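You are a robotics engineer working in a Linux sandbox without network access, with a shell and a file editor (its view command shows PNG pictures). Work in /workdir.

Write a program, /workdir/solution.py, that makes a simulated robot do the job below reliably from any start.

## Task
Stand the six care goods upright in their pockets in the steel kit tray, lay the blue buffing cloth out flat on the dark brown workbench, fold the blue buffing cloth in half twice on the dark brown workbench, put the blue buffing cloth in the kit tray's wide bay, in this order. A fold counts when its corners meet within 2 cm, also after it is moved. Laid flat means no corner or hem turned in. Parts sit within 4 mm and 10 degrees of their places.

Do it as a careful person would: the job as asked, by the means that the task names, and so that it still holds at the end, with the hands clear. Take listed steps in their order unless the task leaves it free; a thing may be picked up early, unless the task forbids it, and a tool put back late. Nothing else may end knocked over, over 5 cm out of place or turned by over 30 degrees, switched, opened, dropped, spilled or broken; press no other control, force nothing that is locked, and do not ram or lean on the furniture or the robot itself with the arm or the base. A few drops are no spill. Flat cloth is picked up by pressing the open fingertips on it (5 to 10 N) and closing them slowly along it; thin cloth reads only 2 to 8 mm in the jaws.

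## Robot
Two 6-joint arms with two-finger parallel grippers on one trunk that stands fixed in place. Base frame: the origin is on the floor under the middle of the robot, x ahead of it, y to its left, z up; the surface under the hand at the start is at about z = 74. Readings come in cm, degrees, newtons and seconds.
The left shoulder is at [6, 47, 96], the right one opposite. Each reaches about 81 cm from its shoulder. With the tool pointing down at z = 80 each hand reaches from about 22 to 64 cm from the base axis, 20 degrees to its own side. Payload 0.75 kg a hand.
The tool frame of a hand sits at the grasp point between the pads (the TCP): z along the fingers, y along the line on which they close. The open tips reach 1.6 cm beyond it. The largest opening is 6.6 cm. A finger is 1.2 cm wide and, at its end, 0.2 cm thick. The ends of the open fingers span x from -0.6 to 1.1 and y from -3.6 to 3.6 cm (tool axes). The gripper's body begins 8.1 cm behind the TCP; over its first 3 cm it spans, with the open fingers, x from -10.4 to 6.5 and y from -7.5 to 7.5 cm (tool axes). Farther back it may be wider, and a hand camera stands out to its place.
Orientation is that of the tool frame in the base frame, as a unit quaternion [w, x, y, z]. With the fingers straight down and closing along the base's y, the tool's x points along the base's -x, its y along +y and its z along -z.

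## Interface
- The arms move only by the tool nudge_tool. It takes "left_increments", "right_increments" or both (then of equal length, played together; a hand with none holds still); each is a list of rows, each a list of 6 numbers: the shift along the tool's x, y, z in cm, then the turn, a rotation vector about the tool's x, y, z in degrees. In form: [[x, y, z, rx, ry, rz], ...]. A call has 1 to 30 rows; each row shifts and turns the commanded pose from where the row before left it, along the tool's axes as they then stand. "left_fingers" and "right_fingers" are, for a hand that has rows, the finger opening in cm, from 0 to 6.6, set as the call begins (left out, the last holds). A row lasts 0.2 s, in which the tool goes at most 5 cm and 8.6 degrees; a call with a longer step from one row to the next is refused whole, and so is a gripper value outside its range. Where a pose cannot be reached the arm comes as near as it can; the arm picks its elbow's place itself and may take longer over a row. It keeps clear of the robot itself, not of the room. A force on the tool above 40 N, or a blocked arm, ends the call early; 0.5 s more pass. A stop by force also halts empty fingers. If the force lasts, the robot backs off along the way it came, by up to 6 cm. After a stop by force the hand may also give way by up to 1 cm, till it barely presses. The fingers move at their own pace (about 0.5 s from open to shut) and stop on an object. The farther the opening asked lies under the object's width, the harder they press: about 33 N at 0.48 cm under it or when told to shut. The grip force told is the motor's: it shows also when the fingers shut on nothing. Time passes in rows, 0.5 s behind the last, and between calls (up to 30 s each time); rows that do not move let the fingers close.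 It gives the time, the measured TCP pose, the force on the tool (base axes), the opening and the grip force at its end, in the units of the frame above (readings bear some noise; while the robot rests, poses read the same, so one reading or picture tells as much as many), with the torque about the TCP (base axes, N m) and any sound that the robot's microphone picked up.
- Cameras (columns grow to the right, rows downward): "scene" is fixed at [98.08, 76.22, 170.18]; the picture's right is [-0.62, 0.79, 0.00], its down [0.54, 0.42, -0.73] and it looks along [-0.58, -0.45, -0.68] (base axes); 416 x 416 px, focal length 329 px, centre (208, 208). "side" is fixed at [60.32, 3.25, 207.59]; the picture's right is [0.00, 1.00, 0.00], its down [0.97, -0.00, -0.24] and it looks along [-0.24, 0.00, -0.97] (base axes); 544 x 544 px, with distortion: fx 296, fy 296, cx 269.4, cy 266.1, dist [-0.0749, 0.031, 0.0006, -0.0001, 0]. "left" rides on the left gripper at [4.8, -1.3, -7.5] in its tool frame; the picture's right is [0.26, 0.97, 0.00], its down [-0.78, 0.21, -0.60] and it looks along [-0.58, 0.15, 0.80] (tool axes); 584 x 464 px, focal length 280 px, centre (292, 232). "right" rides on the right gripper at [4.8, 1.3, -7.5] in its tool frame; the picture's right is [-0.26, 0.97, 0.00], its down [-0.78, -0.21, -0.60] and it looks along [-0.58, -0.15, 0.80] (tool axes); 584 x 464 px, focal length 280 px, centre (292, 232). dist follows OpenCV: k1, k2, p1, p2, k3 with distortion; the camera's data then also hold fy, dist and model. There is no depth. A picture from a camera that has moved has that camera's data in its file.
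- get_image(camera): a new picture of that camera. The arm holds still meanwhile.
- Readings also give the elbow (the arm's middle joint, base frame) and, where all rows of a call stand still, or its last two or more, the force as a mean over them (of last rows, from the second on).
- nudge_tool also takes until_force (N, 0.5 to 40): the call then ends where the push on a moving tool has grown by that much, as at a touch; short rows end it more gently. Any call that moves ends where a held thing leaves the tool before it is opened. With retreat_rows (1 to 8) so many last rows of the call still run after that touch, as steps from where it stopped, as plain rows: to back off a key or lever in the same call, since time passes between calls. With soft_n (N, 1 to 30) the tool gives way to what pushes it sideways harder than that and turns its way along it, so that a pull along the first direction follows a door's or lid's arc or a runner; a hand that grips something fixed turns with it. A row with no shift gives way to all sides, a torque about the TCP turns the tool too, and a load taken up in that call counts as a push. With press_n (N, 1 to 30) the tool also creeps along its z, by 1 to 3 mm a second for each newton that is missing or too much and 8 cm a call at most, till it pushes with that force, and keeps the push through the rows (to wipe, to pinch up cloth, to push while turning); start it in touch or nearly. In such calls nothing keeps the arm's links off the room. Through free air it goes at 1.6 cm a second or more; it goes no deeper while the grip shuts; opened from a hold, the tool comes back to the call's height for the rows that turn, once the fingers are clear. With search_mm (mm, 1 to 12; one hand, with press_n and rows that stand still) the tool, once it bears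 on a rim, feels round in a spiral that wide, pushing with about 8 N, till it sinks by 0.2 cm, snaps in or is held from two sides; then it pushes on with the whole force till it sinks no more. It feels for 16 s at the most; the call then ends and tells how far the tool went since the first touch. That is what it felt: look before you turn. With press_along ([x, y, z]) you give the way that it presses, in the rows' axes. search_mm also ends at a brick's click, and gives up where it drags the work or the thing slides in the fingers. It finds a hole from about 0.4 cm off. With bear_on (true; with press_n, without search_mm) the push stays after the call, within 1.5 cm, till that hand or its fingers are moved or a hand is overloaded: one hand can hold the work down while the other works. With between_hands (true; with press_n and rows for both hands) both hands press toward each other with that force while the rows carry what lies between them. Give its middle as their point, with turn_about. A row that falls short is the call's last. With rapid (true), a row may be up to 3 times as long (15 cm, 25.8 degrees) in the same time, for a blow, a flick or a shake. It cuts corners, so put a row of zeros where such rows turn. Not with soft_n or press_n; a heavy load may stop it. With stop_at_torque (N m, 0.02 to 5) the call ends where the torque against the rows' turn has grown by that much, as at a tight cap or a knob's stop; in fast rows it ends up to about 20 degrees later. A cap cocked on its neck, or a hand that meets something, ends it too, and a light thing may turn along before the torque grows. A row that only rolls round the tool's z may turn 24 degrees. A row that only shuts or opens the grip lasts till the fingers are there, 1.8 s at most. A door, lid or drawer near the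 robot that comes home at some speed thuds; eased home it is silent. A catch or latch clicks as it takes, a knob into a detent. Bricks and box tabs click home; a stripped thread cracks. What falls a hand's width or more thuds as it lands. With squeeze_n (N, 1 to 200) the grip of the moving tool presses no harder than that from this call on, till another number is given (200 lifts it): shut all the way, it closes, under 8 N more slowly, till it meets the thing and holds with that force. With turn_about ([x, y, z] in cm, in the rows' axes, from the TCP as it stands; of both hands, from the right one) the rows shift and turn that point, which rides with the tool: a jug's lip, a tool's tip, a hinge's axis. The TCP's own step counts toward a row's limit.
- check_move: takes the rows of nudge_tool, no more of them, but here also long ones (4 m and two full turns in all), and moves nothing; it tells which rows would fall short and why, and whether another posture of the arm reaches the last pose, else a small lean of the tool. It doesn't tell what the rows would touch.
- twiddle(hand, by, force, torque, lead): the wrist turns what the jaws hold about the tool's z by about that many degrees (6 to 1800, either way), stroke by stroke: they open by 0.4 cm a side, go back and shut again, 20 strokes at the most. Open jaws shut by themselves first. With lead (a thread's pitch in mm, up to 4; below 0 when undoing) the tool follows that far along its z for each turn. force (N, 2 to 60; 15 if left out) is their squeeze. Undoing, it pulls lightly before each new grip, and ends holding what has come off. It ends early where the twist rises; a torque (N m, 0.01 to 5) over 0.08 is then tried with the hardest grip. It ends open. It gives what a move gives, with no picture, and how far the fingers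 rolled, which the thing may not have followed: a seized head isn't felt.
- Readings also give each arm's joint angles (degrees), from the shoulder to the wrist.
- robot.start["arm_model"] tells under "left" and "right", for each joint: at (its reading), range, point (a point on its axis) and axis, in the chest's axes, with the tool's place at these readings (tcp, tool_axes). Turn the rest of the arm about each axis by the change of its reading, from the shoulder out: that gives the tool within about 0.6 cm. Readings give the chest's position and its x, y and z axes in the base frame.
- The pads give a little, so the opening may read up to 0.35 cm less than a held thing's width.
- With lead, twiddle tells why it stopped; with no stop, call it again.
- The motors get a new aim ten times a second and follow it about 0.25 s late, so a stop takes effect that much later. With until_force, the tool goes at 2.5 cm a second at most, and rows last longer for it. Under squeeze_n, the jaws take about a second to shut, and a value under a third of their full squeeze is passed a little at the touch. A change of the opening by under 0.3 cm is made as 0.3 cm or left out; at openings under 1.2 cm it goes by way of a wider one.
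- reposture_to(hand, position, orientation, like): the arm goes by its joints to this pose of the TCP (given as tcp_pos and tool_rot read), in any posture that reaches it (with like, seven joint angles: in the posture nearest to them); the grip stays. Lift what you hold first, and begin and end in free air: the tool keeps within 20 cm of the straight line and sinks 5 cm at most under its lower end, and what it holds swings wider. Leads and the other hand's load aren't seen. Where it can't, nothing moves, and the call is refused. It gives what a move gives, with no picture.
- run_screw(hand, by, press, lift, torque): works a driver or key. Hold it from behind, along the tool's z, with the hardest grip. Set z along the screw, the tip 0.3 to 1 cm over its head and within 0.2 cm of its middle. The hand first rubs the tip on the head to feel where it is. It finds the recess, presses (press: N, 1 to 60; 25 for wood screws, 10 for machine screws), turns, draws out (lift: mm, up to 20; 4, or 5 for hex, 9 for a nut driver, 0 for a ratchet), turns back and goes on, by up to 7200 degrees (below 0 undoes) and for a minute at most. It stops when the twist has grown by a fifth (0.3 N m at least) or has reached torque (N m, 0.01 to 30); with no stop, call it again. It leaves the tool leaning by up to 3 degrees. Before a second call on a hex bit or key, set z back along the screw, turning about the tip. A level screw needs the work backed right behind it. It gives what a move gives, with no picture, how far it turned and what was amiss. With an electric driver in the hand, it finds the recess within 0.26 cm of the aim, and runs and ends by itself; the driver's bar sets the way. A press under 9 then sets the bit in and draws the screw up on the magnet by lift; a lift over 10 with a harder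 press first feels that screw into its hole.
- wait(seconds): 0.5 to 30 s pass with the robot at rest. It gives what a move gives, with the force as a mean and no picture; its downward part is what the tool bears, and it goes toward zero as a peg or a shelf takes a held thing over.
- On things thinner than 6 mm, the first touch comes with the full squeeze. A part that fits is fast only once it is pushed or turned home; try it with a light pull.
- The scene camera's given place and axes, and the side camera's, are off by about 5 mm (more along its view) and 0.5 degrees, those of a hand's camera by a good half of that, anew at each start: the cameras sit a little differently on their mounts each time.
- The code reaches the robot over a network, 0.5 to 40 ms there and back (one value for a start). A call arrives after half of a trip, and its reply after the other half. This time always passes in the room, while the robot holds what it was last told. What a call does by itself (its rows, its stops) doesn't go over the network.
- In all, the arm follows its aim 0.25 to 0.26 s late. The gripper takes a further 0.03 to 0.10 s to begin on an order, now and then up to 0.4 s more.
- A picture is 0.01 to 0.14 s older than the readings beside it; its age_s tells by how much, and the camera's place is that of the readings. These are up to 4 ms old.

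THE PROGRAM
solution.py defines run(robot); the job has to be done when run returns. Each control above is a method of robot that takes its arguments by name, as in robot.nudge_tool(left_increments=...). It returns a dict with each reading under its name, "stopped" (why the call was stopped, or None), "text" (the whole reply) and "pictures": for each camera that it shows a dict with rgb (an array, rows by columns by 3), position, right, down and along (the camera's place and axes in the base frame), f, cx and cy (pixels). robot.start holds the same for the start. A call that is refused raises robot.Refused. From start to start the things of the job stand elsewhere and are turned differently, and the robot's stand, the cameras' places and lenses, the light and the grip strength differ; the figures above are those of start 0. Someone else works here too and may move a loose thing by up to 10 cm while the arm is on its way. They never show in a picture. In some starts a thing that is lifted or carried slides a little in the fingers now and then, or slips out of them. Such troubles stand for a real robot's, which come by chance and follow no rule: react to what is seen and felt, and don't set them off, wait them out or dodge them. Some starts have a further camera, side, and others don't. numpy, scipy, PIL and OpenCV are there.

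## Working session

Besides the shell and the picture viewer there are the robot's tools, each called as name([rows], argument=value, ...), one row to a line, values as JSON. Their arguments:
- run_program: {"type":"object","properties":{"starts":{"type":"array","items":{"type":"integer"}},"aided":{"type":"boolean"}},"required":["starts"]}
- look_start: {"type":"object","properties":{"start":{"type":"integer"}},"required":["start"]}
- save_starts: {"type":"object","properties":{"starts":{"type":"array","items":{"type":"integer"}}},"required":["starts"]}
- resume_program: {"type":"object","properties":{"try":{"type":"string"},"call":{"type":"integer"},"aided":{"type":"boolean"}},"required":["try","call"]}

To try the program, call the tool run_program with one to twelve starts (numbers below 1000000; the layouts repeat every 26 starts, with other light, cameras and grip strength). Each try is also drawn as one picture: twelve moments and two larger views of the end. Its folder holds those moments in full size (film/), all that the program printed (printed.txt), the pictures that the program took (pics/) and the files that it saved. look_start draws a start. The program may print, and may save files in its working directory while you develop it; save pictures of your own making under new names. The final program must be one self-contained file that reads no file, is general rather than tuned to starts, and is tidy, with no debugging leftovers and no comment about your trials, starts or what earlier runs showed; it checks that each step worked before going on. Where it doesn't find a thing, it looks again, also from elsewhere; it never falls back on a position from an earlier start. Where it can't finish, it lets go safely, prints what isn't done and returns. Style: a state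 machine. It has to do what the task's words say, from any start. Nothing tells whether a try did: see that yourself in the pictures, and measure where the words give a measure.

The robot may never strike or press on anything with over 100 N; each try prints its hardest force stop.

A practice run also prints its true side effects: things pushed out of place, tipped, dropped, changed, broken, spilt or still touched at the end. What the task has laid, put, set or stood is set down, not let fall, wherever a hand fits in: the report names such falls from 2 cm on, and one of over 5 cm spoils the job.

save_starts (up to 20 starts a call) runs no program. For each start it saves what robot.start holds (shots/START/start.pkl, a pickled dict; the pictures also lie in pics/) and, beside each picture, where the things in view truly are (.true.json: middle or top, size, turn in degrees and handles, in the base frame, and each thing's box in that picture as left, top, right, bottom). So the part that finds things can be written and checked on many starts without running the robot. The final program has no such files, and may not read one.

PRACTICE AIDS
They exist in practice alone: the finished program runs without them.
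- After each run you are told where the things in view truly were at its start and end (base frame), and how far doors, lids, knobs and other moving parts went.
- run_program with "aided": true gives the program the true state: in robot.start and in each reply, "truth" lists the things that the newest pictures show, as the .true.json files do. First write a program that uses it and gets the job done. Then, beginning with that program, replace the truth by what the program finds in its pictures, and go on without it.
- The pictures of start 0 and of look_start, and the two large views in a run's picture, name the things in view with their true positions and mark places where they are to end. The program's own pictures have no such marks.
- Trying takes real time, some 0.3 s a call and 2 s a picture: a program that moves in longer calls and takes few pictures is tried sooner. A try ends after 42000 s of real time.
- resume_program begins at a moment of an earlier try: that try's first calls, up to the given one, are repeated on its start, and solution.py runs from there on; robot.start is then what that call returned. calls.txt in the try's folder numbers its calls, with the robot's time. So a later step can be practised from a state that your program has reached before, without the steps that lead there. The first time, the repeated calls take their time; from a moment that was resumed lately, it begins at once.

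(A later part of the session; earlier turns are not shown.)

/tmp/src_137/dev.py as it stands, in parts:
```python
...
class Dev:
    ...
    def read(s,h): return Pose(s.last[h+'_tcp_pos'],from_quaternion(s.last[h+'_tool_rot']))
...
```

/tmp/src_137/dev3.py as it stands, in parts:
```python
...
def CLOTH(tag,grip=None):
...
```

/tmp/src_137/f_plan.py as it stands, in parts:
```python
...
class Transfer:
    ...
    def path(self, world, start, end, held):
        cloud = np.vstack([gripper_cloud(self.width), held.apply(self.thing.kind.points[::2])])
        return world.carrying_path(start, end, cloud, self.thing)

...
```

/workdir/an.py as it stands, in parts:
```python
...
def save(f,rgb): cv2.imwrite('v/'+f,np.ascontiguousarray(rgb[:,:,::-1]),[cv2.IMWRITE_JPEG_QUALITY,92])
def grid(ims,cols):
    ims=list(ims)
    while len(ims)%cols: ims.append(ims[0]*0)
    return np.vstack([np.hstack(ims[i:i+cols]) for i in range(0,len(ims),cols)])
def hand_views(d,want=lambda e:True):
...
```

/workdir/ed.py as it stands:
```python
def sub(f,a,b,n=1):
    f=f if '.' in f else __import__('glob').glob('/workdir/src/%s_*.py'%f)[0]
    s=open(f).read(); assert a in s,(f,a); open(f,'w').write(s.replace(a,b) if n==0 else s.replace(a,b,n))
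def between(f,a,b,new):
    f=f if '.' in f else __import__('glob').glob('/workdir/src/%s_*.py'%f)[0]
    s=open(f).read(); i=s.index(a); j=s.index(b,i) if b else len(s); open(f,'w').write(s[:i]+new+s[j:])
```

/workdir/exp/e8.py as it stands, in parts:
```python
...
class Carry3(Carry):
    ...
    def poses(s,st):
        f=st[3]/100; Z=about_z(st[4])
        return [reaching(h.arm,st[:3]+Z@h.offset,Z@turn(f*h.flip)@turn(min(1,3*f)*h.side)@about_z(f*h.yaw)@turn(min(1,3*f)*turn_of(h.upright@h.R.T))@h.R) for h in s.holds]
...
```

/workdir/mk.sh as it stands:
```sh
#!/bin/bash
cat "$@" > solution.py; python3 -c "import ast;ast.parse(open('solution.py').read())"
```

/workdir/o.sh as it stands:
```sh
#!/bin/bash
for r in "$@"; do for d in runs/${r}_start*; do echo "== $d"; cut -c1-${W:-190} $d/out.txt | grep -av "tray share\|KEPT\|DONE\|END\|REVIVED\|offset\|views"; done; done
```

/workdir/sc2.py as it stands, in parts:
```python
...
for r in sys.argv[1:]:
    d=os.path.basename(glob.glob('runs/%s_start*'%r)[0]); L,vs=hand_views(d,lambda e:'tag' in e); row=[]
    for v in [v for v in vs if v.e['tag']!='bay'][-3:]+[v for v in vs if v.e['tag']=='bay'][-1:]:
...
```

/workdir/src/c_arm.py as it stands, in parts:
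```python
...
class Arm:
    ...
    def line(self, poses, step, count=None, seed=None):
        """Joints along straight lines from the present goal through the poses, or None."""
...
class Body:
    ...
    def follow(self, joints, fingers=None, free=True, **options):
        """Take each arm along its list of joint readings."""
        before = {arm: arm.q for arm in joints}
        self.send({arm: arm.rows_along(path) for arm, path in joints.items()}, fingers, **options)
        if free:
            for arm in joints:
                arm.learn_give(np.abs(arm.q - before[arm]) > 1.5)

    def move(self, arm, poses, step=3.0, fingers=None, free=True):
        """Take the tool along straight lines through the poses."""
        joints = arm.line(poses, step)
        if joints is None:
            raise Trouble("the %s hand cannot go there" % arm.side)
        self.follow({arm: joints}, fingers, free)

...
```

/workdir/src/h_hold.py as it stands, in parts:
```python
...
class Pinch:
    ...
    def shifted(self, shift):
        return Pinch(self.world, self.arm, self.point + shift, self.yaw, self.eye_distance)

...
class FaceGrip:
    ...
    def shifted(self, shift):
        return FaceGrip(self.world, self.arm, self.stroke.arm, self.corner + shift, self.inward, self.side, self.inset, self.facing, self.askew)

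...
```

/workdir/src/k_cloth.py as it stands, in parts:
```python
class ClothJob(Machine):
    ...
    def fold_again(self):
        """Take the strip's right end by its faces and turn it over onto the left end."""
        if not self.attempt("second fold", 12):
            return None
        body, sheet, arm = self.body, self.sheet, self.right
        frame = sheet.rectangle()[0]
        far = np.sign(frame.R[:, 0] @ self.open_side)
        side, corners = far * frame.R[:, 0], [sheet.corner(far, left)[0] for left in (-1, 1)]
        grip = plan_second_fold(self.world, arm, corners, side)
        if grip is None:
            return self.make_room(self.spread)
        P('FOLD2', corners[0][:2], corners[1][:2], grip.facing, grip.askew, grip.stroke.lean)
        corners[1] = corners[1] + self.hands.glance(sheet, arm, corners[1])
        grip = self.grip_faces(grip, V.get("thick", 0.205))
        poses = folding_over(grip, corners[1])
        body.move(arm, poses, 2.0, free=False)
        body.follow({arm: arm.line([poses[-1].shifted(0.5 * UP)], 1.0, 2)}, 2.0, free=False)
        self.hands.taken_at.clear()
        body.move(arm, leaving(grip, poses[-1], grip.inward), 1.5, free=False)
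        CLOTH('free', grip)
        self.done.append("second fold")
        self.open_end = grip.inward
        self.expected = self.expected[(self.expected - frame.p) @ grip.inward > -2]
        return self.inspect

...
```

View /workdir/v/a.jpg

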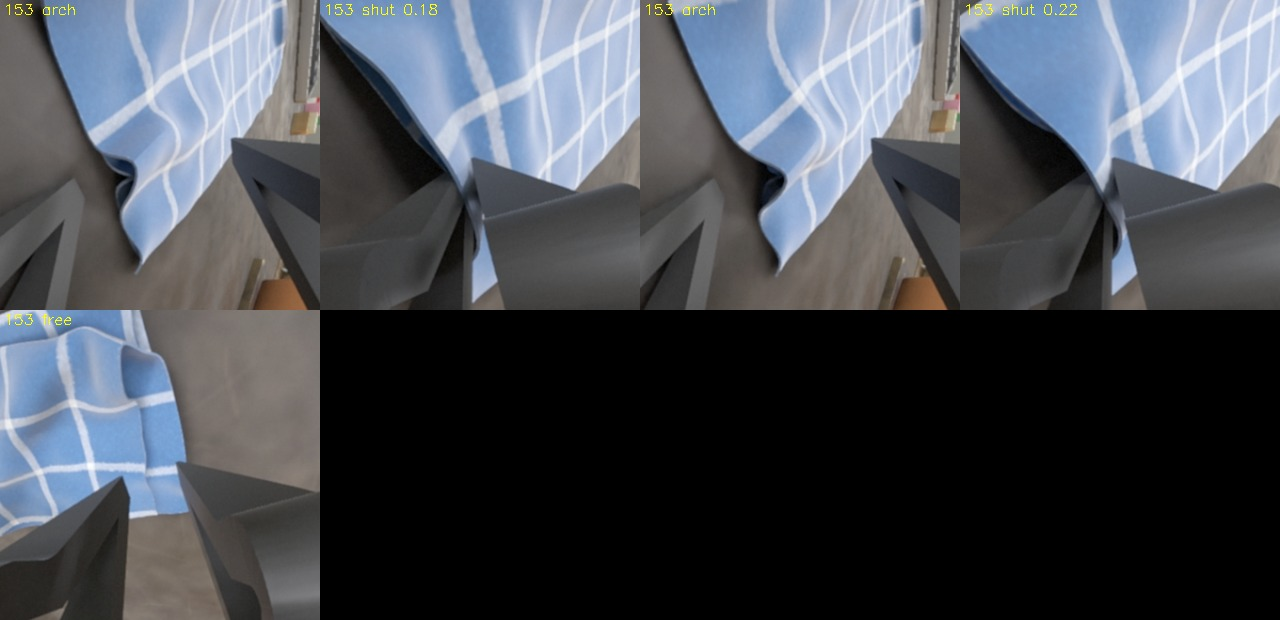

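```bash
cd /workdir && cat src/c_arm.py | sed -n 1,370p | grep -n "def \|^class " ; cat an.py | head -40; sed -n '/^GRIPPER/,/^class/p' src/*.py | head -40
```

```text
5:class Trouble(Exception):
9:class Slip(Trouble):
13:def box_points(xs, ys, zs):
17:def finger_points(side, opening):
28:def finger_edges(opening):
41:class Arm:
51:    def __init__(self, side, start):
66:    def note(self, reply):
77:    def base_fault(self, errors):
81:    def camera_at(self, q, errors=None):
92:    def last_link(self):
95:    def tool_at(self, q):
99:    def tool(self):
102:    def joints_for(self, pose, seed=None):
113:    def viewpoints(self, point, distances, clear=85.0):
125:    def loads(self, q):
136:    def aim_for(self, q, drift):
140:    def learn_give(self, moved):
150:    def row_to(self, aim):
157:    def rows_along(self, joints):
165:    def line(self, poses, step, count=None, seed=None):
180:    def pieces(here, there, step):
184:    def sweep(self, q, seed=None):
193:class Body:
196:    def __init__(self, robot):
203:    def other(self, arm):
206:    def note(self, reply):
210:    def synchronise(self, arm, lift=0.0):
230:    def send(self, rows, fingers=None, **options):
250:    def follow(self, joints, fingers=None, free=True, **options):
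258:    def move(self, arm, poses, step=3.0, fingers=None, free=True):
265:    def move_both(self, poses, step=3.0, fingers=None, free=True):
277:    def travel(self, arm, q, clear=87.0, fingers=None):
288:    def park(self, arm):
295:    def rise(self, arm, clear=85.0):
303:    def settle(self, arms, tolerance, tries=4):
319:    def fingers(self, arms, opening, **options):
326:    def set_fingers(self, arms, opening, **options):
329:    def wait(self, seconds):
332:    def picture(self, camera):
341:    def look(self, arm):
352:def fit_mount(arm, views):
365:        def misses(x):
import sys,pickle,json,glob,os
for _f in sorted(glob.glob('/workdir/src/[a-z]_*.py')): exec(compile(open(_f).read(),_f,'exec'))
np.set_printoptions(linewidth=200,suppress=True,precision=2)
def load(d):
    st,log=pickle.load(open(f'runs/{d}/log.pkl','rb'))
    chest=Pose(st['chest position'],np.array(st['chest axes']).T)
    K={h:Kinematics(st['arm_model'][h],chest) for h in('left','right')}
    return st,log,K
def rd(r,h): return Pose(r[h+'_tcp_pos'],from_quaternion(r[h+'_tool_rot']))
def shot(s):
    st=pickle.load(open(f'shots/{s}/start.pkl','rb')); th={}
    for f in sorted(glob.glob(f'shots/{s}/pics/*.true.json')):
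        for t in json.load(open(f))['things']: th[(t['name'],tuple(t.get('centre',t.get('top'))))]=t
    return st,list(th.values())
def named(th,n): return [t for t in th if t['name']==n]
def save(f,rgb): cv2.imwrite('v/'+f,np.ascontiguousarray(rgb[:,:,::-1]),[cv2.IMWRITE_JPEG_QUALITY,92])
def grid(ims,cols):
    ims=list(ims)
    while len(ims)%cols: ims.append(ims[0]*0)
    return np.vstack([np.hstack(ims[i:i+cols]) for i in range(0,len(ims),cols)])
def hand_views(d,want=lambda e:True):
    L=pickle.load(open(f'runs/{d}/log.pkl','rb')); out=[]
    fs=sorted([f[:-4] for f in glob.glob(f'runs/{d}/pics/*.png') if f.endswith(('_left.png','_right.png'))],key=lambda f:int(os.path.basename(f).split('_')[0]))
    fs=fs[-len(L['log']):]
    for e,f in zip(L['log'],fs):
        assert f.endswith(e["side"])
        if not want(e): continue
        j=json.load(open(f+'.json')); j['rgb']=cv2.imread(f+'.png')[:,:,::-1]
        v=View(j); v.given=v.pose; v.pose=Pose(*e['pose']); v.q=e['q']; v.e=e; v.bench_tint=e.get('tint',v.bench_tint); v.f=f; v.n=e['n']; v.side=e['side']
        v.tool=v.pose@Pose(*e['mount']).inverse()
        for side in(-1,1): v.hide(v.tool.apply(finger_points(side,e['opening'])),6)
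        out.append(v)
    return L,out
TRUE={'bottle':'polish bottle','jar':'wax jar','bar':'buffing bar','block':'scouring block','brush':'hand brush'}
def draw(im,v,t,col=(0,255,255),k=1,off=(0,0)):
    for c,_,px in t.drawn(v): cv2.polylines(im,[np.round(((px+0.5-off)*k-0.5)*16).astype(np.int32)],True,col,1,cv2.LINE_AA,4)
def crop(v,ts,size=260,r=6.0,c=None):
    c=ts[0].middle if c is None else c; p=v.project(c); r=v.focal[0]*r/v.pose.local(c)[2]; k=size/2/r; off=p+0.5-r
    im=cv2.warpAffine(v.rgb,np.array([[k,0,(0.5-off[0])*k-0.5],[0,k,(0.5-off[1])*k-0.5]]),(size,size),flags=cv2.INTER_CUBIC)
    im=(255*(im/255.)**0.75).astype(np.uint8)
GRIPPER = np.vstack([finger_points(-1, OPEN), finger_points(1, OPEN),
                     box_points((-10.4, 6.5), (-7.5, 7.5), (-8.1, -11.1))])


def finger_edges(opening):
    """Points on the fingertips' outline as the hand's camera sees it: points, tangents, outward directions."""
    rows = []
    for side in (-1, 1):
        y = opening / 2 + 0.013
        for start, along, length, outward in (
                (vec(0.855, side * y, TIP), vec(-1, 0, 0), 1.015, vec(0, -side, 0)),
                (vec(-0.16, side * y, TIP), vec(-0.341, side * 0.089, -1), 4.5, vec(0, -side, 0)),
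                (vec(0.855, side * (y + 0.153), TIP), vec(0.202, side * 0.427, -1), 3.5, vec(1, 0, 0))):
            rows += [(start + along * length * share, unit(along), outward) for share in np.linspace(0.15, 0.85, 14)]
    return [np.array(column) for column in zip(*rows)]


class Arm:
```

```bash
cd /workdir
cat > variants.txt <<'E'
ROLL=60.,GAPE=6.0,DEPTH=1.8,ON=0.0,LIFT=1.1,across=0.4,over=0.4,thick=0.1
ROLL=60.,GAPE=6.0,DEPTH=1.4,ON=0.0,LIFT=1.0,across=0.4,over=0.4,thick=0.1
E
python3 - <<'E'
from ed import *
sub('k','''        body.move(arm, poses, 2.0, free=False)
        body.follow({arm: arm.line([poses[-1].shifted(0.5''','''        body.move(arm, poses[:1], 2.0, free=False)
        CLOTH('up %.2f' % arm.opening, grip)
        body.move(arm, poses[1:], 2.0, free=False)
        CLOTH('over %.2f' % arm.opening, grip)
        body.follow({arm: arm.line([poses[-1].shifted(0.5''')
E
./mk.sh src/[a-k]_*.py src/dev3.py
```

```text
(no output)
```

resume_program(try="125_start9", call=290, aided=true)

```text
start 9: the program ran to its end; ended at 592 s after 31 calls; force stops 0; side effects: none; picture: runs/154_start9/film.png
truly, at the start (base frame, cm): steel kit tray middle [37.7, 30.6, 75.4], turned -90.0 degrees; polish bottle middle [58.1, 51.8, 78.4], turned -51.0 degrees; wax jar middle [66.2, 19.2, 76.0], turned 170.0 degrees; buffing bar middle [59.6, 37.8, 77.1], turned -96.0 degrees; buffing bar middle [75.8, 47.4, 77.1], turned 123.0 degrees; scouring block middle [58.9, 43.6, 76.3], turned 135.0 degrees; hand brush middle [54.4, 17.9, 76.5], turned -58.0 degrees; blue buffing cloth middle [44.3, -0.5, 76.3], its own corners [[46.8, -5.8, 74.1], [55.5, -4.8, 74.1], [48.4, -5.9, 78.7], [31.8, 4.2, 74.1]], 21% lying open; dark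 brown workbench top [60.0, -20.5, 74.0], turned -90.0 degrees; kit tray's wide bay top [37.7, 27.1, 74.4], turned -90.0 degrees; sleeve nut middle [88.9, 34.0, 93.5], turned -90.0 degrees; washer middle [89.9, 34.0, 93.0], turned -90.0 degrees
truly, at the end (base frame, cm): steel kit tray middle [37.7, 30.6, 75.4], turned -90.0 degrees; polish bottle middle [58.1, 51.8, 78.4], turned -51.0 degrees; wax jar middle [66.2, 19.2, 76.0], turned 170.0 degrees; buffing bar middle [59.6, 37.8, 77.1], turned -96.0 degrees; buffing bar middle [75.8, 47.4, 77.1], turned 123.0 degrees; scouring block middle [58.9, 43.6, 76.3], turned 135.0 degrees; hand brush middle [54.4, 17.9, 76.5], turned -58.0 degrees; blue buffing cloth middle [35.3, -14.4, 74.5], its own corners [[40.7, -4.3, 74.1], [40.9, -4.8, 74.2], [42.0, -3.8, 74.3], [41.0, -5.0, 74.5]], 27% lying open; dark brown workbench top [60.0, -20.5, 74.0], turned -90.0 degrees; kit tray's wide bay top [37.7, 27.1, 74.4], turned -90.0 degrees
```

resume_program(try="125_start9", call=290, aided=true)

```text
start 9: the program ran to its end; ended at 593 s after 31 calls; force stops 0; side effects: none; picture: runs/155_start9/film.png
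truly, at the start (base frame, cm): steel kit tray middle [37.7, 30.6, 75.4], turned -90.0 degrees; polish bottle middle [58.1, 51.8, 78.4], turned -51.0 degrees; wax jar middle [66.2, 19.2, 76.0], turned 170.0 degrees; buffing bar middle [59.6, 37.8, 77.1], turned -96.0 degrees; buffing bar middle [75.8, 47.4, 77.1], turned 123.0 degrees; scouring block middle [58.9, 43.6, 76.3], turned 135.0 degrees; hand brush middle [54.4, 17.9, 76.5], turned -58.0 degrees; blue buffing cloth middle [44.3, -0.5, 76.3], its own corners [[46.8, -5.8, 74.1], [55.5, -4.8, 74.1], [48.4, -5.9, 78.7], [31.8, 4.2, 74.1]], 21% lying open; dark brown workbench top [60.0, -20.5, 74.0], turned -90.0 degrees; kit tray's wide bay top [37.7, 27.1, 74.4], turned -90.0 degrees; sleeve nut middle [88.9, 34.0, 93.5], turned -90.0 degrees; washer middle [89.9, 34.0, 93.0], turned -90.0 degrees
truly, at the end (base frame, cm): steel kit tray middle [37.7, 30.6, 75.4], turned -90.0 degrees; polish bottle middle [58.1, 51.8, 78.4], turned -51.0 degrees; wax jar middle [66.2, 19.2, 76.0], turned 170.0 degrees; buffing bar middle [59.6, 37.8, 77.1], turned -96.0 degrees; buffing bar middle [75.8, 47.4, 77.1], turned 123.0 degrees; scouring block middle [58.9, 43.6, 76.3], turned 135.0 degrees; hand brush middle [54.4, 17.9, 76.5], turned -58.0 degrees; blue buffing cloth middle [35.2, -14.2, 74.5], its own corners [[40.7, -4.3, 74.1], [40.9, -4.8, 74.2], [41.4, -3.3, 74.1], [40.9, -4.7, 74.6]], 26% lying open; dark brown workbench top [60.0, -20.5, 74.0], turned -90.0 degrees; kit tray's wide bay top [37.7, 27.1, 74.4], turned -90.0 degrees
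```

```bash
cd /workdir && ./o.sh 154 155 | grep -v shape; cat > tv.py <<'E'
exec(open('an.py').read())
ims=[]; n=int(os.environ.get('N',5))
for r in sys.argv[1:]:
    d=os.path.basename(glob.glob('runs/%s_start*'%r if '_' not in r else 'runs/'+r)[0]); L,vs=hand_views(d,lambda e:'tag' in e); row=[]
    for v in vs[-n:]:
        im=(255*(v.rgb/255.)**0.7).astype(np.uint8); im=im[0:330,130:470] if v.e['tag']!='bay' else im[0:388,92:492]; im=cv2.resize(im,(300,290),interpolation=cv2.INTER_AREA); cv2.putText(im,r+' '+v.e['tag'],(3,14),0,0.5,(255,255,0),1); row.append(im)
    ims+=row+[row[0]*0]*(n-len(row))
save('a.jpg',grid(ims,n))
E
python3 tv.py 154 155
```

```text
== runs/154_start9
[290 546s] VARIANT ROLL=60.,GAPE=6.0,DEPTH=1.8,ON=0.0,LIFT=1.1,across=0.4,over=0.4,thick=0.1
[290 546s] FOLD2 [ 45.07 -44.38] [41.08 -4.44] -90 0.0 0.0
[296 554s]   pressed right lean 0.0 [-0.1  0.1  0.2] F 11.0
[303 564s] TRUE arch in [39.4 38.5 -0.9 -0.2] side [7.1 7.1 6.2 5.6] z [0.1 0.3 0.4 0.4] top 76.2 max 40.3
[304 566s]   touch [-1.61  0.26] [-9.7 -6.  20.9]
[305 568s]   slid [0.5  0.37] [ 1.7 -3.6  0. ]
[306 569s]   in [2.05 1.06]
[308 570s] TRUE shut 0.20 in [39.4 38.5 -0.6  0.1] side [7.1 7.1 7.7 6.3] z [0.1 0.3 0.6 0.7] top 76.5 max 39.9
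[310 571s] TRUE up 0.20 in [39.4 38.5  0.3  1. ] side [7.1 7.1 7.7 6.4] z [0.1 0.3 3.1 2.5] top 79.0 max 39.2
[312 577s] TRUE over 0.20 in [39.6 39.1 39.9 38.9] side [7.1 7.2 8.4 7.2] z [0.1 0.3 1.9 1.5] top 76.9 max 2.2
[315 581s] TRUE free in [39.6 39.1 39.9 38.9] side [7.1 7.3 8.5 7.4] z [0.1 0.2 0.3 0.5] top 76.4 max 1.6
[320 587s] TRUE decide open 0.27 top 76.4 [[40.9, -4.6, 0.1], [41.1, -5.1, 0.2], [42.2, -4.1, 0.3], [41.2, -5.3, 0.5]] gaps [0.4 0.5 0.9 1.4 1.5 1.6] level 1.6
[320 587s] VERDICT stow
[321 592s] real 90.63455748558044
== runs/155_start9
[290 546s] VARIANT ROLL=60.,GAPE=6.0,DEPTH=1.4,ON=0.0,LIFT=1.0,across=0.4,over=0.4,thick=0.1
[290 546s] FOLD2 [ 45.07 -44.38] [41.08 -4.44] -90 0.0 0.0
[296 554s]   pressed right lean 0.0 [-0.1  0.1  0.2] F 11.4
[303 564s] TRUE arch in [39.4 38.5 -0.9 -0.2] side [7.1 7.2 6.2 5.5] z [0.1 0.3 0.4 0.4] top 76.2 max 40.3
[304 566s]   touch [-1.73  0.31] [-6.8 -5.6 20.3]
[305 568s]   slid [0.36 0.38] [ 1.  -1.8  0. ]
[306 569s]   in [1.54 1.19]
[308 571s] TRUE shut 0.22 in [39.4 38.5 -1.   0.1] side [7.1 7.2 7.  4.5] z [0.1 0.3 0.5 0.5] top 76.4 max 40.4
[310 572s] TRUE up 0.22 in [39.4 38.5  0.1  0.3] side [7.1 7.2 7.1 5.3] z [0.1 0.3 3.3 1.4] top 79.0 max 39.4
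[312 578s] TRUE over 0.22 in [39.6 39.2 40.3 39.1] side [7.2 7.3 7.7 7.1] z [0.1 0.2 2.  1.6] top 77.0 max 2.2
[315 581s] TRUE free in [39.6 39.1 40.5 39.2] side [7.2 7.3 8.  7.3] z [0.1 0.2 0.1 0.6] top 76.4 max 1.6
[320 587s] TRUE decide open 0.26 top 76.4 [[40.9, -4.6, 0.1], [41.1, -5.1, 0.2], [41.6, -3.6, 0.1], [41.1, -5.0, 0.6]] gaps [0.4 0.5 0.7 1.2 1.6 1.6] level 1.6
[320 587s] VERDICT stow
[321 593s] real 86.57941603660583
```

View /workdir/v/a.jpg

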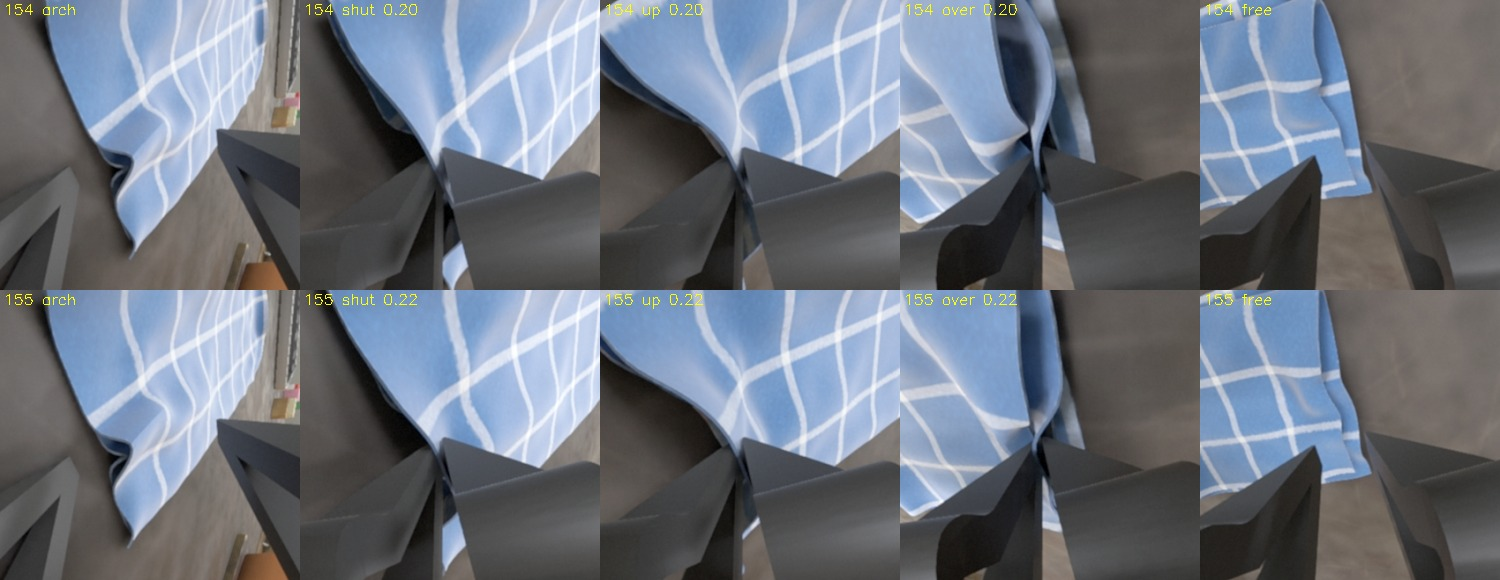

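```bash
cd /workdir; ./o.sh 151 152 | grep -a "FINAL\|down\|PLAN\|tip\|shut"; cat sim.py; sed -n 1,140p src/f_plan.py
```

```text
[323 597s] PLAN (-1, 30) 90 left {}
[346 630s]   tip [3.14 1.13]
[348 631s] TRUE shut 0.36 in [1.1 1.3 0.9 1.8] side [-1.5 -1.7 -1.  -1.3] z [3.  3.  3.9 3.2] top 77.9 max 1.2
[362 653s] TRUE down x [4.4 4.1 4.6 4.5] y [9.6 9.5 9.6 9. ] z [3.7 3.5 4.6 3.8] top 79.0 max 1.2
[367 660s] TRUE FINAL x [5.2 4.7 5.2 5.1] y [11.7 11.5 11.8 10.7] z [0.7 0.8 1.2 1.1] top 77.0 max 1.1
[323 597s] PLAN (-1, 30) 90 left {}
[346 630s]   tip [3.21 1.09]
[348 631s] TRUE shut 0.40 in [2.7 1.9 1.6 2.6] side [-0.5 -1.2  0.  -0.2] z [2.3 2.7 3.6 3. ] top 77.6 max 1.8
[362 654s] TRUE down x [5.9 4.9 6.  5.9] y [8.5 9.1 9.  8.4] z [2.9 3.4 4.4 3.5] top 78.8 max 1.6
[367 660s] TRUE FINAL x [6.5 5.9 6.8 6.6] y [10.6 11.1 11.5 10.1] z [0.1 0.2 0.3 0.6] top 75.9 max 1.4
# offline run of the cloth states: exact arms, drawn pictures, scripted cloth
import sys,os,json,glob,traceback,types
args=sys.argv[1:]; os.makedirs('/tmp/sim%d'%os.getpid(),exist_ok=True); os.chdir('/tmp/sim%d'%os.getpid())
for _f in sorted(glob.glob('/workdir/src/[a-z]_*.py'))+['/workdir/src/dev3.py']: exec(compile(open(_f).read(),_f,'exec'))
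class Fake: start={}; Refused=KeyError
Spy(Fake()); KEEP.clear(); VERBOSE='-v' in args; LINES=[]
def P(*a):
    t=' '.join(map(str,a))
    if VERBOSE or t.startswith(('FOLD','STOW',' plan','PULL','TROUBLE','  why','END')): print(t[:230])
SHOW=lambda j:None; EXTRA=lambda j,p:None
def truth(n):
    th={}
    for f in glob.glob('/workdir/shots/%d/pics/*.true.json'%n):
        for t in json.load(open(f))['things']: th[t['name']]=t
    return th
TEX=Chart((0,-120),(110,90),0.2); S=types.SimpleNamespace()
def rect(frame,a,b): return frame.apply(np.array([(-a,-b,0),(a,-b,0),(a,b,0),(-a,b,0)])/2)
def paint():
    im=np.full(TEX.shape+(3,),(150,150,135),np.uint8); T=Pose(S.table,np.eye(3))
    for poly,col in ((rect(T,72,158),(59,55,54)),(rect(T.shifted(vec(25,-9.2,0)),36,27.5),(170,100,60)),(rect(T.shifted(vec(-3,-38,0)),15,15),(150,135,50)),(rect(S.tray,26.8,24.6),(170,170,170)),(S.cloth,(55,85,130))):
        im[TEX.polygon(poly)>0]=col
    S.im=im
def picture(self,cam):
    a=self.left if cam=='left' else self.right; pose=a.camera_at(a.q)[0]; SPY[0].n+=1
    pic=dict(rgb=np.zeros((464,584,3),np.uint8),position=pose.p,right=pose.R[:,0],down=pose.R[:,1],along=pose.R[:,2],f=280,cx=292,cy=232)
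    pts=vec(25,-20,BENCH+0.2)+np.array([(0,0,0),(1,0,0),(1,1,0),(0,1,0)])*5; K=np.array([[280,0,291.5],[0,280,231.5],[0,0,1]])
    H=K@pose.R.T@np.column_stack([vec(0.2,0,0),vec(0,0.2,0),vec(*TEX.low,BENCH+0.2)-pose.p])
    pic['rgb']=cv2.warpPerspective(S.im,H,(584,464)); return View(pic)
def send(self,rows,fingers=None,**o):
    SPY[0].n+=1; SPY[0].clock+=0.5+0.2*max(map(len,rows.values()))
    for a,r in rows.items():
        assert all(norm(x[:3])<=5 and norm(x[3:])<=8.6 for x in r),('row too long',max(norm(x[:3]) for x in r),max(norm(x[3:]) for x in r))
        a.q=a.goal.copy()
        if fingers is not None: a.opening=max(fingers,0.37)
    g=arms_apart({a:a.q for a in self.arms})
    if g<1: print('ARMS MEET %.1f'%g)
Body.send=send; Body.picture=picture; Body.wait=lambda s,t:None; Arm.learn_give=lambda s,m:None; Job.locate_tray=lambda s:(s.body.park(s.right),s.body.travel(s.left,next(s.left.viewpoints(s.world.tray.apply([0,0,FOAM]),(28,33,38),87))))
_expect=ClothJob.expect
def expect(s,lay,*a): S.lay=lay; _expect(s,lay,*a)
ClothJob.expect=expect
_let=Hands.let_go
def let_go(s,carry,o):
    _let(s,carry,o); l=S.lay; w=l.way
    if l.hang==26:
        S.cloth=rect(l.frame,WIDTH,LENGTH); S.hems+=1
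        if S.hems==1:
            a,b=WIDTH/2,LENGTH/2; S.cloth=l.frame.apply(np.array([(-a,-b,0),(a-4,-b,0),(a,4-b,0),(a,b-4,0),(a-4,b,0),(-a,b,0)])*vec(w,1,1))
    elif l.hang==14.5: S.cloth=rect(l.frame,WIDTH/2,LENGTH)
    elif l.hang==22: S.cloth=l.frame.apply(np.array([(11.7,24.2,0),(-11.7,6.55,0),(-6.6,0,0),(-11.7,-6.55,0),(11.7,-24.2,0)])*vec(w,1,1))
    else: S.cloth=l.frame.apply(np.array([(21,0,0),(5,11,0),(-23,0,0),(5,-11,0)])*vec(w,1,1))
    paint()
Hands.let_go=let_go
_att=ClothJob.attempt
ClothJob.attempt=lambda s,w,l:_att(s,w,min(l,5))
World.chart_rim=lambda s,v:setattr(s,'to_bin',s.to_bin+1.5)
Sheet.alignment=lambda s,a,b,p=4:0.8
Hands.stretch=lambda s,c,step,most:most-3
_fa=ClothJob.fold_again
def fold_again(s):
    r=_fa(s)
    if s.done[-1:]==['second fold']: S.cloth=rect(S.lay.frame@Pose((0,LENGTH/4,0),np.eye(3)),WIDTH/2,LENGTH/2); paint()
    return r
ClothJob.fold_again=fold_again
TABLES={(55,-35.5):(4,6,7,10,11,13,14,16,17,22,25),(60,-30.5):(0,1,2,20),(60,-20.5):(9,),(60,-10.5):(3,8,12,15,18,19,21,23),(65,-10.5):(5,),(50,-40.5):(24,)}
for n in [int(a) for a in args if a!='-v']:
    S.hems=0; th=truth(n); t=th['steel kit tray']; S.tray=level_frame(*t['centre'][:2],t['yaw']); S.table=next(vec(*k,BENCH) for k,v in TABLES.items() if n in v)
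    S.cloth=np.array(th['blue buffing cloth']['corners']); m=S.cloth.mean(0); S.cloth=m+(S.cloth-m)*1.1; paint()
    with open('/workdir/runs/014_start1/ck_277.pkl','rb') as fh: pickle.load(fh); job=Loader(fh).load()
    w=job.world; w.cramped=[]; w.move_tray(S.tray); pts=BENCH_CHART.points(BENCH); col=sample(S.im,TEX.cells(pts))
    w.bare=col[...,0]==59; w.to_bin=distance_chart((col[...,0]==170)&(col[...,1]==100))-2.5; w.to_cloth=distance_chart(col[...,2]==130)
    print('== layout',n,'tray',S.tray.p[:2],round(t['yaw']),'table',S.table[:2]); SPY[0].n=SPY[0].clock=0; t0=time.time()
    c=ClothJob(job)
    try: c.run(c.chart_bench); print('END',c.done,dict(c.attempts),'calls',SPY[0].n,'sim %.0f'%SPY[0].clock,'cpu %.0f'%(time.time()-t0))
    except Exception: print(traceback.format_exc()[-900:])


# ---------------------------------------------------------------- what stands where, and how to move it

BIN_TOP, BIN_HALF, HEAP_TOP = 85.7, 14.0, 80.0
PLATE_FRONT, PLATE_TOP = 18.3, 84.0


@functools.lru_cache(maxsize=None)
def gripper_cloud(opening):
    """Points all over the gripper and the wrist, in the tool frame."""
    parts = [box_points(np.linspace(-10.4, 6.5, 12), np.linspace(-7.5, 7.5, 11), (-8.1,)),
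             box_points((-10.4, 6.5), np.linspace(-7.5, 7.5, 11), (-9.6, -11.1)),
             round_points(*[(4.5, z) for z in (-14, -17, -20, -23)])[::3]]
    for side in (-1, 1):
        sections = finger_points(side, opening).reshape(3, 4, 3)
        for a, b in zip(sections, sections[1:]):
            corners = np.linspace(a, b, 8)
            parts += [corners.reshape(-1, 3), ((corners[:, :2] + corners[:, 2:]) / 2).reshape(-1, 3)]
    return np.vstack(parts)


def distance_chart(mask):
    """For each cell of the bench's chart, the distance in cm to the nearest cell of the mask."""
    return np.minimum(cv2.distanceTransform((~mask).astype(np.uint8), cv2.DIST_L2, 3) * BENCH_CHART.cell, 99)


def on_chart(chart, points):
    """Values of a chart of the bench under the points."""
    index = np.clip(np.round(BENCH_CHART.cells(points)), 0, np.array(BENCH_CHART.shape[::-1]) - 1).astype(int)
    return chart[index[..., 1], index[..., 0]]


class World:
    """What is known to stand on the bench."""

    def __init__(self, tray):
        self.tray, self.tray_doubt = tray, np.zeros((3, 3))
        self.things, self.cramped = [], []
        self.bare = np.zeros(BENCH_CHART.shape, bool)
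        self.to_bin = self.to_cloth = self.to_any = self.room = distance_chart(self.bare)

    def chart(self, views):
        """Note where the bench is bare, and where the bin and the cloth are."""
        self.bare = np.any([bench_grain(view)[1] > 0 for view in views], axis=0)
        points = BENCH_CHART.points(BENCH)

        def covered_by(colour):
            seen = np.any([(sample(view.likeness(colour), view.project(points)) > 0.5) & view.shows(view.project(points))
                           for view in views], axis=0)
            return cv2.morphologyEx((seen & ~self.bare).astype(np.uint8), cv2.MORPH_OPEN, np.ones((7, 7), np.uint8)) > 0

        self.to_bin = distance_chart(covered_by("orange")) - 2.5
        self.to_cloth = distance_chart(covered_by("blue") & (ndimage.binary_fill_holes(
            cv2.morphologyEx(self.bare.astype(np.uint8), cv2.MORPH_CLOSE, np.ones((25, 25), np.uint8)))))

    def chart_rim(self, views):
        """Find the bin's pale rim, which juts out well beyond its foot."""
        pixels = [view.project(BENCH_CHART.points(BIN_TOP - 1.2)) for view in views]
        shown = [view.shows(own) for view, own in zip(views, pixels)]
        glow = [sample(np.clip(tint[..., 0] - tint[..., 1] - 0.25, 0, 0.3) * np.clip(tint[..., 2], 0, 2), own)
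                for view, own in zip(views, pixels) for tint in [view.tint - view.bench_tint.astype(np.float32)]]
        glow = np.float32(sum(np.multiply(glow, shown)) / (sum(shown) + 0.5))
        x, y = np.meshgrid(np.arange(-2, 22, BENCH_CHART.cell), np.arange(-16, 16, BENCH_CHART.cell))
        inside = np.minimum(x, BIN_HALF - np.abs(y))
        match = cv2.matchTemplate(glow, np.float32(np.sign(inside) * (np.abs(inside) < 1.2)), cv2.TM_CCORR)
        row, column = np.unravel_index(match.argmax(), match.shape)
        x, y, _ = np.moveaxis(BENCH_CHART.points(0) - BENCH_CHART.points(0)[row, column] - (2, 16, 0), 2, 0)
        rim = (x > 0) & (np.abs(y) < BIN_HALF)
        P('  rim', match.max(), BENCH_CHART.points(0)[row, column] + (2, 16, 0))
        self.to_bin = distance_chart(rim) - 0.8 if (self.to_bin[rim] < 0).any() else self.to_bin - 5

    def chart_room(self, views, cloth):
        """Note the open bench on which the cloth may be laid, and how far each place is from what stands there."""
        bare = np.any([bench_grain(view)[1] > 0 for view in views], axis=0)
        self.bare = self.bare | bare
        points = BENCH_CHART.points(BENCH)
        tray = (np.abs(self.tray.local(points)[..., :2]) < TRAY_HALF).all(2)
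        free = ndimage.binary_fill_holes(cv2.morphologyEx((bare | cloth).astype(np.uint8), cv2.MORPH_CLOSE, np.ones((15, 15)))) & ~tray
        rags = np.any([(sample(view.likeness("yellow"), view.project(points)) > 0.5) & view.shows(view.project(points)) for view in views], 0)
        rags = ndimage.binary_opening(rags & ~bare & ~ndimage.binary_dilation(tray, iterations=40), iterations=3)
        self.to_cloth = distance_chart(rags)
        standing = [np.linalg.norm(points - thing.middle, axis=2) < 5 for thing in self.things if thing.pocket is None]
        standing = np.any([tray, rags, self.to_bin < 2, points[..., 0] < PLATE_FRONT, *standing], 0)
        self.to_any, self.room = distance_chart(standing), distance_chart(standing | ~free)

    def surface(self):
        """Where the bench is, going by its bare parts."""
        seen = cv2.morphologyEx(self.bare.astype(np.uint8), cv2.MORPH_OPEN, np.ones((15, 15), np.uint8))
        return cv2.fillConvexPoly(np.zeros_like(seen), cv2.convexHull(cv2.findNonZero(seen)), 1) > 0

    def tray_touched(self, by=1.0):
        self.tray_doubt = self.tray_doubt + np.diag((by * vec(0.3, 0.3, 1.0)) ** 2)

    def move_tray(self, tray):
        for thing in self.things:
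            if thing.pocket is not None:
                thing.pose = tray @ self.tray.inverse() @ thing.pose
        self.tray = tray

    def track_tray(self, view):
        """Fit a hand's view to the tray, and move the tray by its likely share of the misfit.

        Returns the tray as it stands relative to that camera and how unsure its pockets' place is, or None."""
        view, read = copy.copy(view), view.pose
        for thing in self.things:
            if thing.pocket is not None:
                view.hide(thing.points, 4)
        goods = np.max([view.likeness(colour) for colour in ("red", "yellow", "green", "pink", "blue")], axis=0) > 0.7
        view.hidden = view.hidden | cv2.dilate(cv2.erode(goods.astype(np.uint8), np.ones((5, 5))), np.ones((15, 15)))
        lever = -np.column_stack([np.eye(6)[:, :2], np.append(np.radians(np.cross(UP, read.p - self.tray.p)), UP)])
        scatter = np.linalg.inv(spread(0.2, 0.2, 0.15, 0.4, 0.4, 0.4)) + lever @ self.tray_doubt @ lever.T
        fits = []
        for shift in [np.zeros(3)] + [0.6 * direction(angle) for angle in range(0, 360, 60)]:
            view.pose = read
            share, information = fit_view(view, self.tray.shifted(shift), np.linalg.inv(scatter), (12, 8, 5, 3, 3))
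            fits.append((share - 0.05 * norm(shift), shift, view.pose, information))
            if share > 0.85:
                break
        share, shift, pose, information = max(fits, key=lambda fit: fit[0])
        P('  tray share %.2f' % share, len(fits), len(visible_edges(view, self.tray)[0]), shift, read.twist_to(pose))
        if share < 0.68:
            return None
        seen = read @ pose.inverse() @ self.tray.shifted(shift)
        x, y, yaw = self.tray_doubt @ lever.T @ np.linalg.solve(scatter, read.twist_to(pose))
        noise = np.linalg.inv(information + 1e-3 * np.eye(6))
        self.tray_doubt = self.tray_doubt - self.tray_doubt @ lever.T @ np.linalg.solve(scatter + noise, lever @ self.tray_doubt)
        self.move_tray(self.tray.moved(vec(x + shift[0], y + shift[1], 0, 0, 0, yaw)))
        swing = np.hstack([np.eye(3), np.radians(np.cross(np.eye(3), seen.apply((STRIP, 0, FOAM)) - read.p)).T])[:2]
        return seen, np.sqrt(np.trace(swing @ np.linalg.inv(np.linalg.inv(scatter) + information) @ swing.T))

    @staticmethod
    def on_bench(point):
        return 14 < point[0] < 88 and -60 < point[1] < 84

    def level_at(self, point):
        """The height of the surface under a point."""
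        x, y, _ = self.tray.local(point)
        return BENCH if abs(x) > TRAY_HALF[0] or abs(y) > TRAY_HALF[1] else FOAM if x < STRIP_EDGE else FLOOR
```

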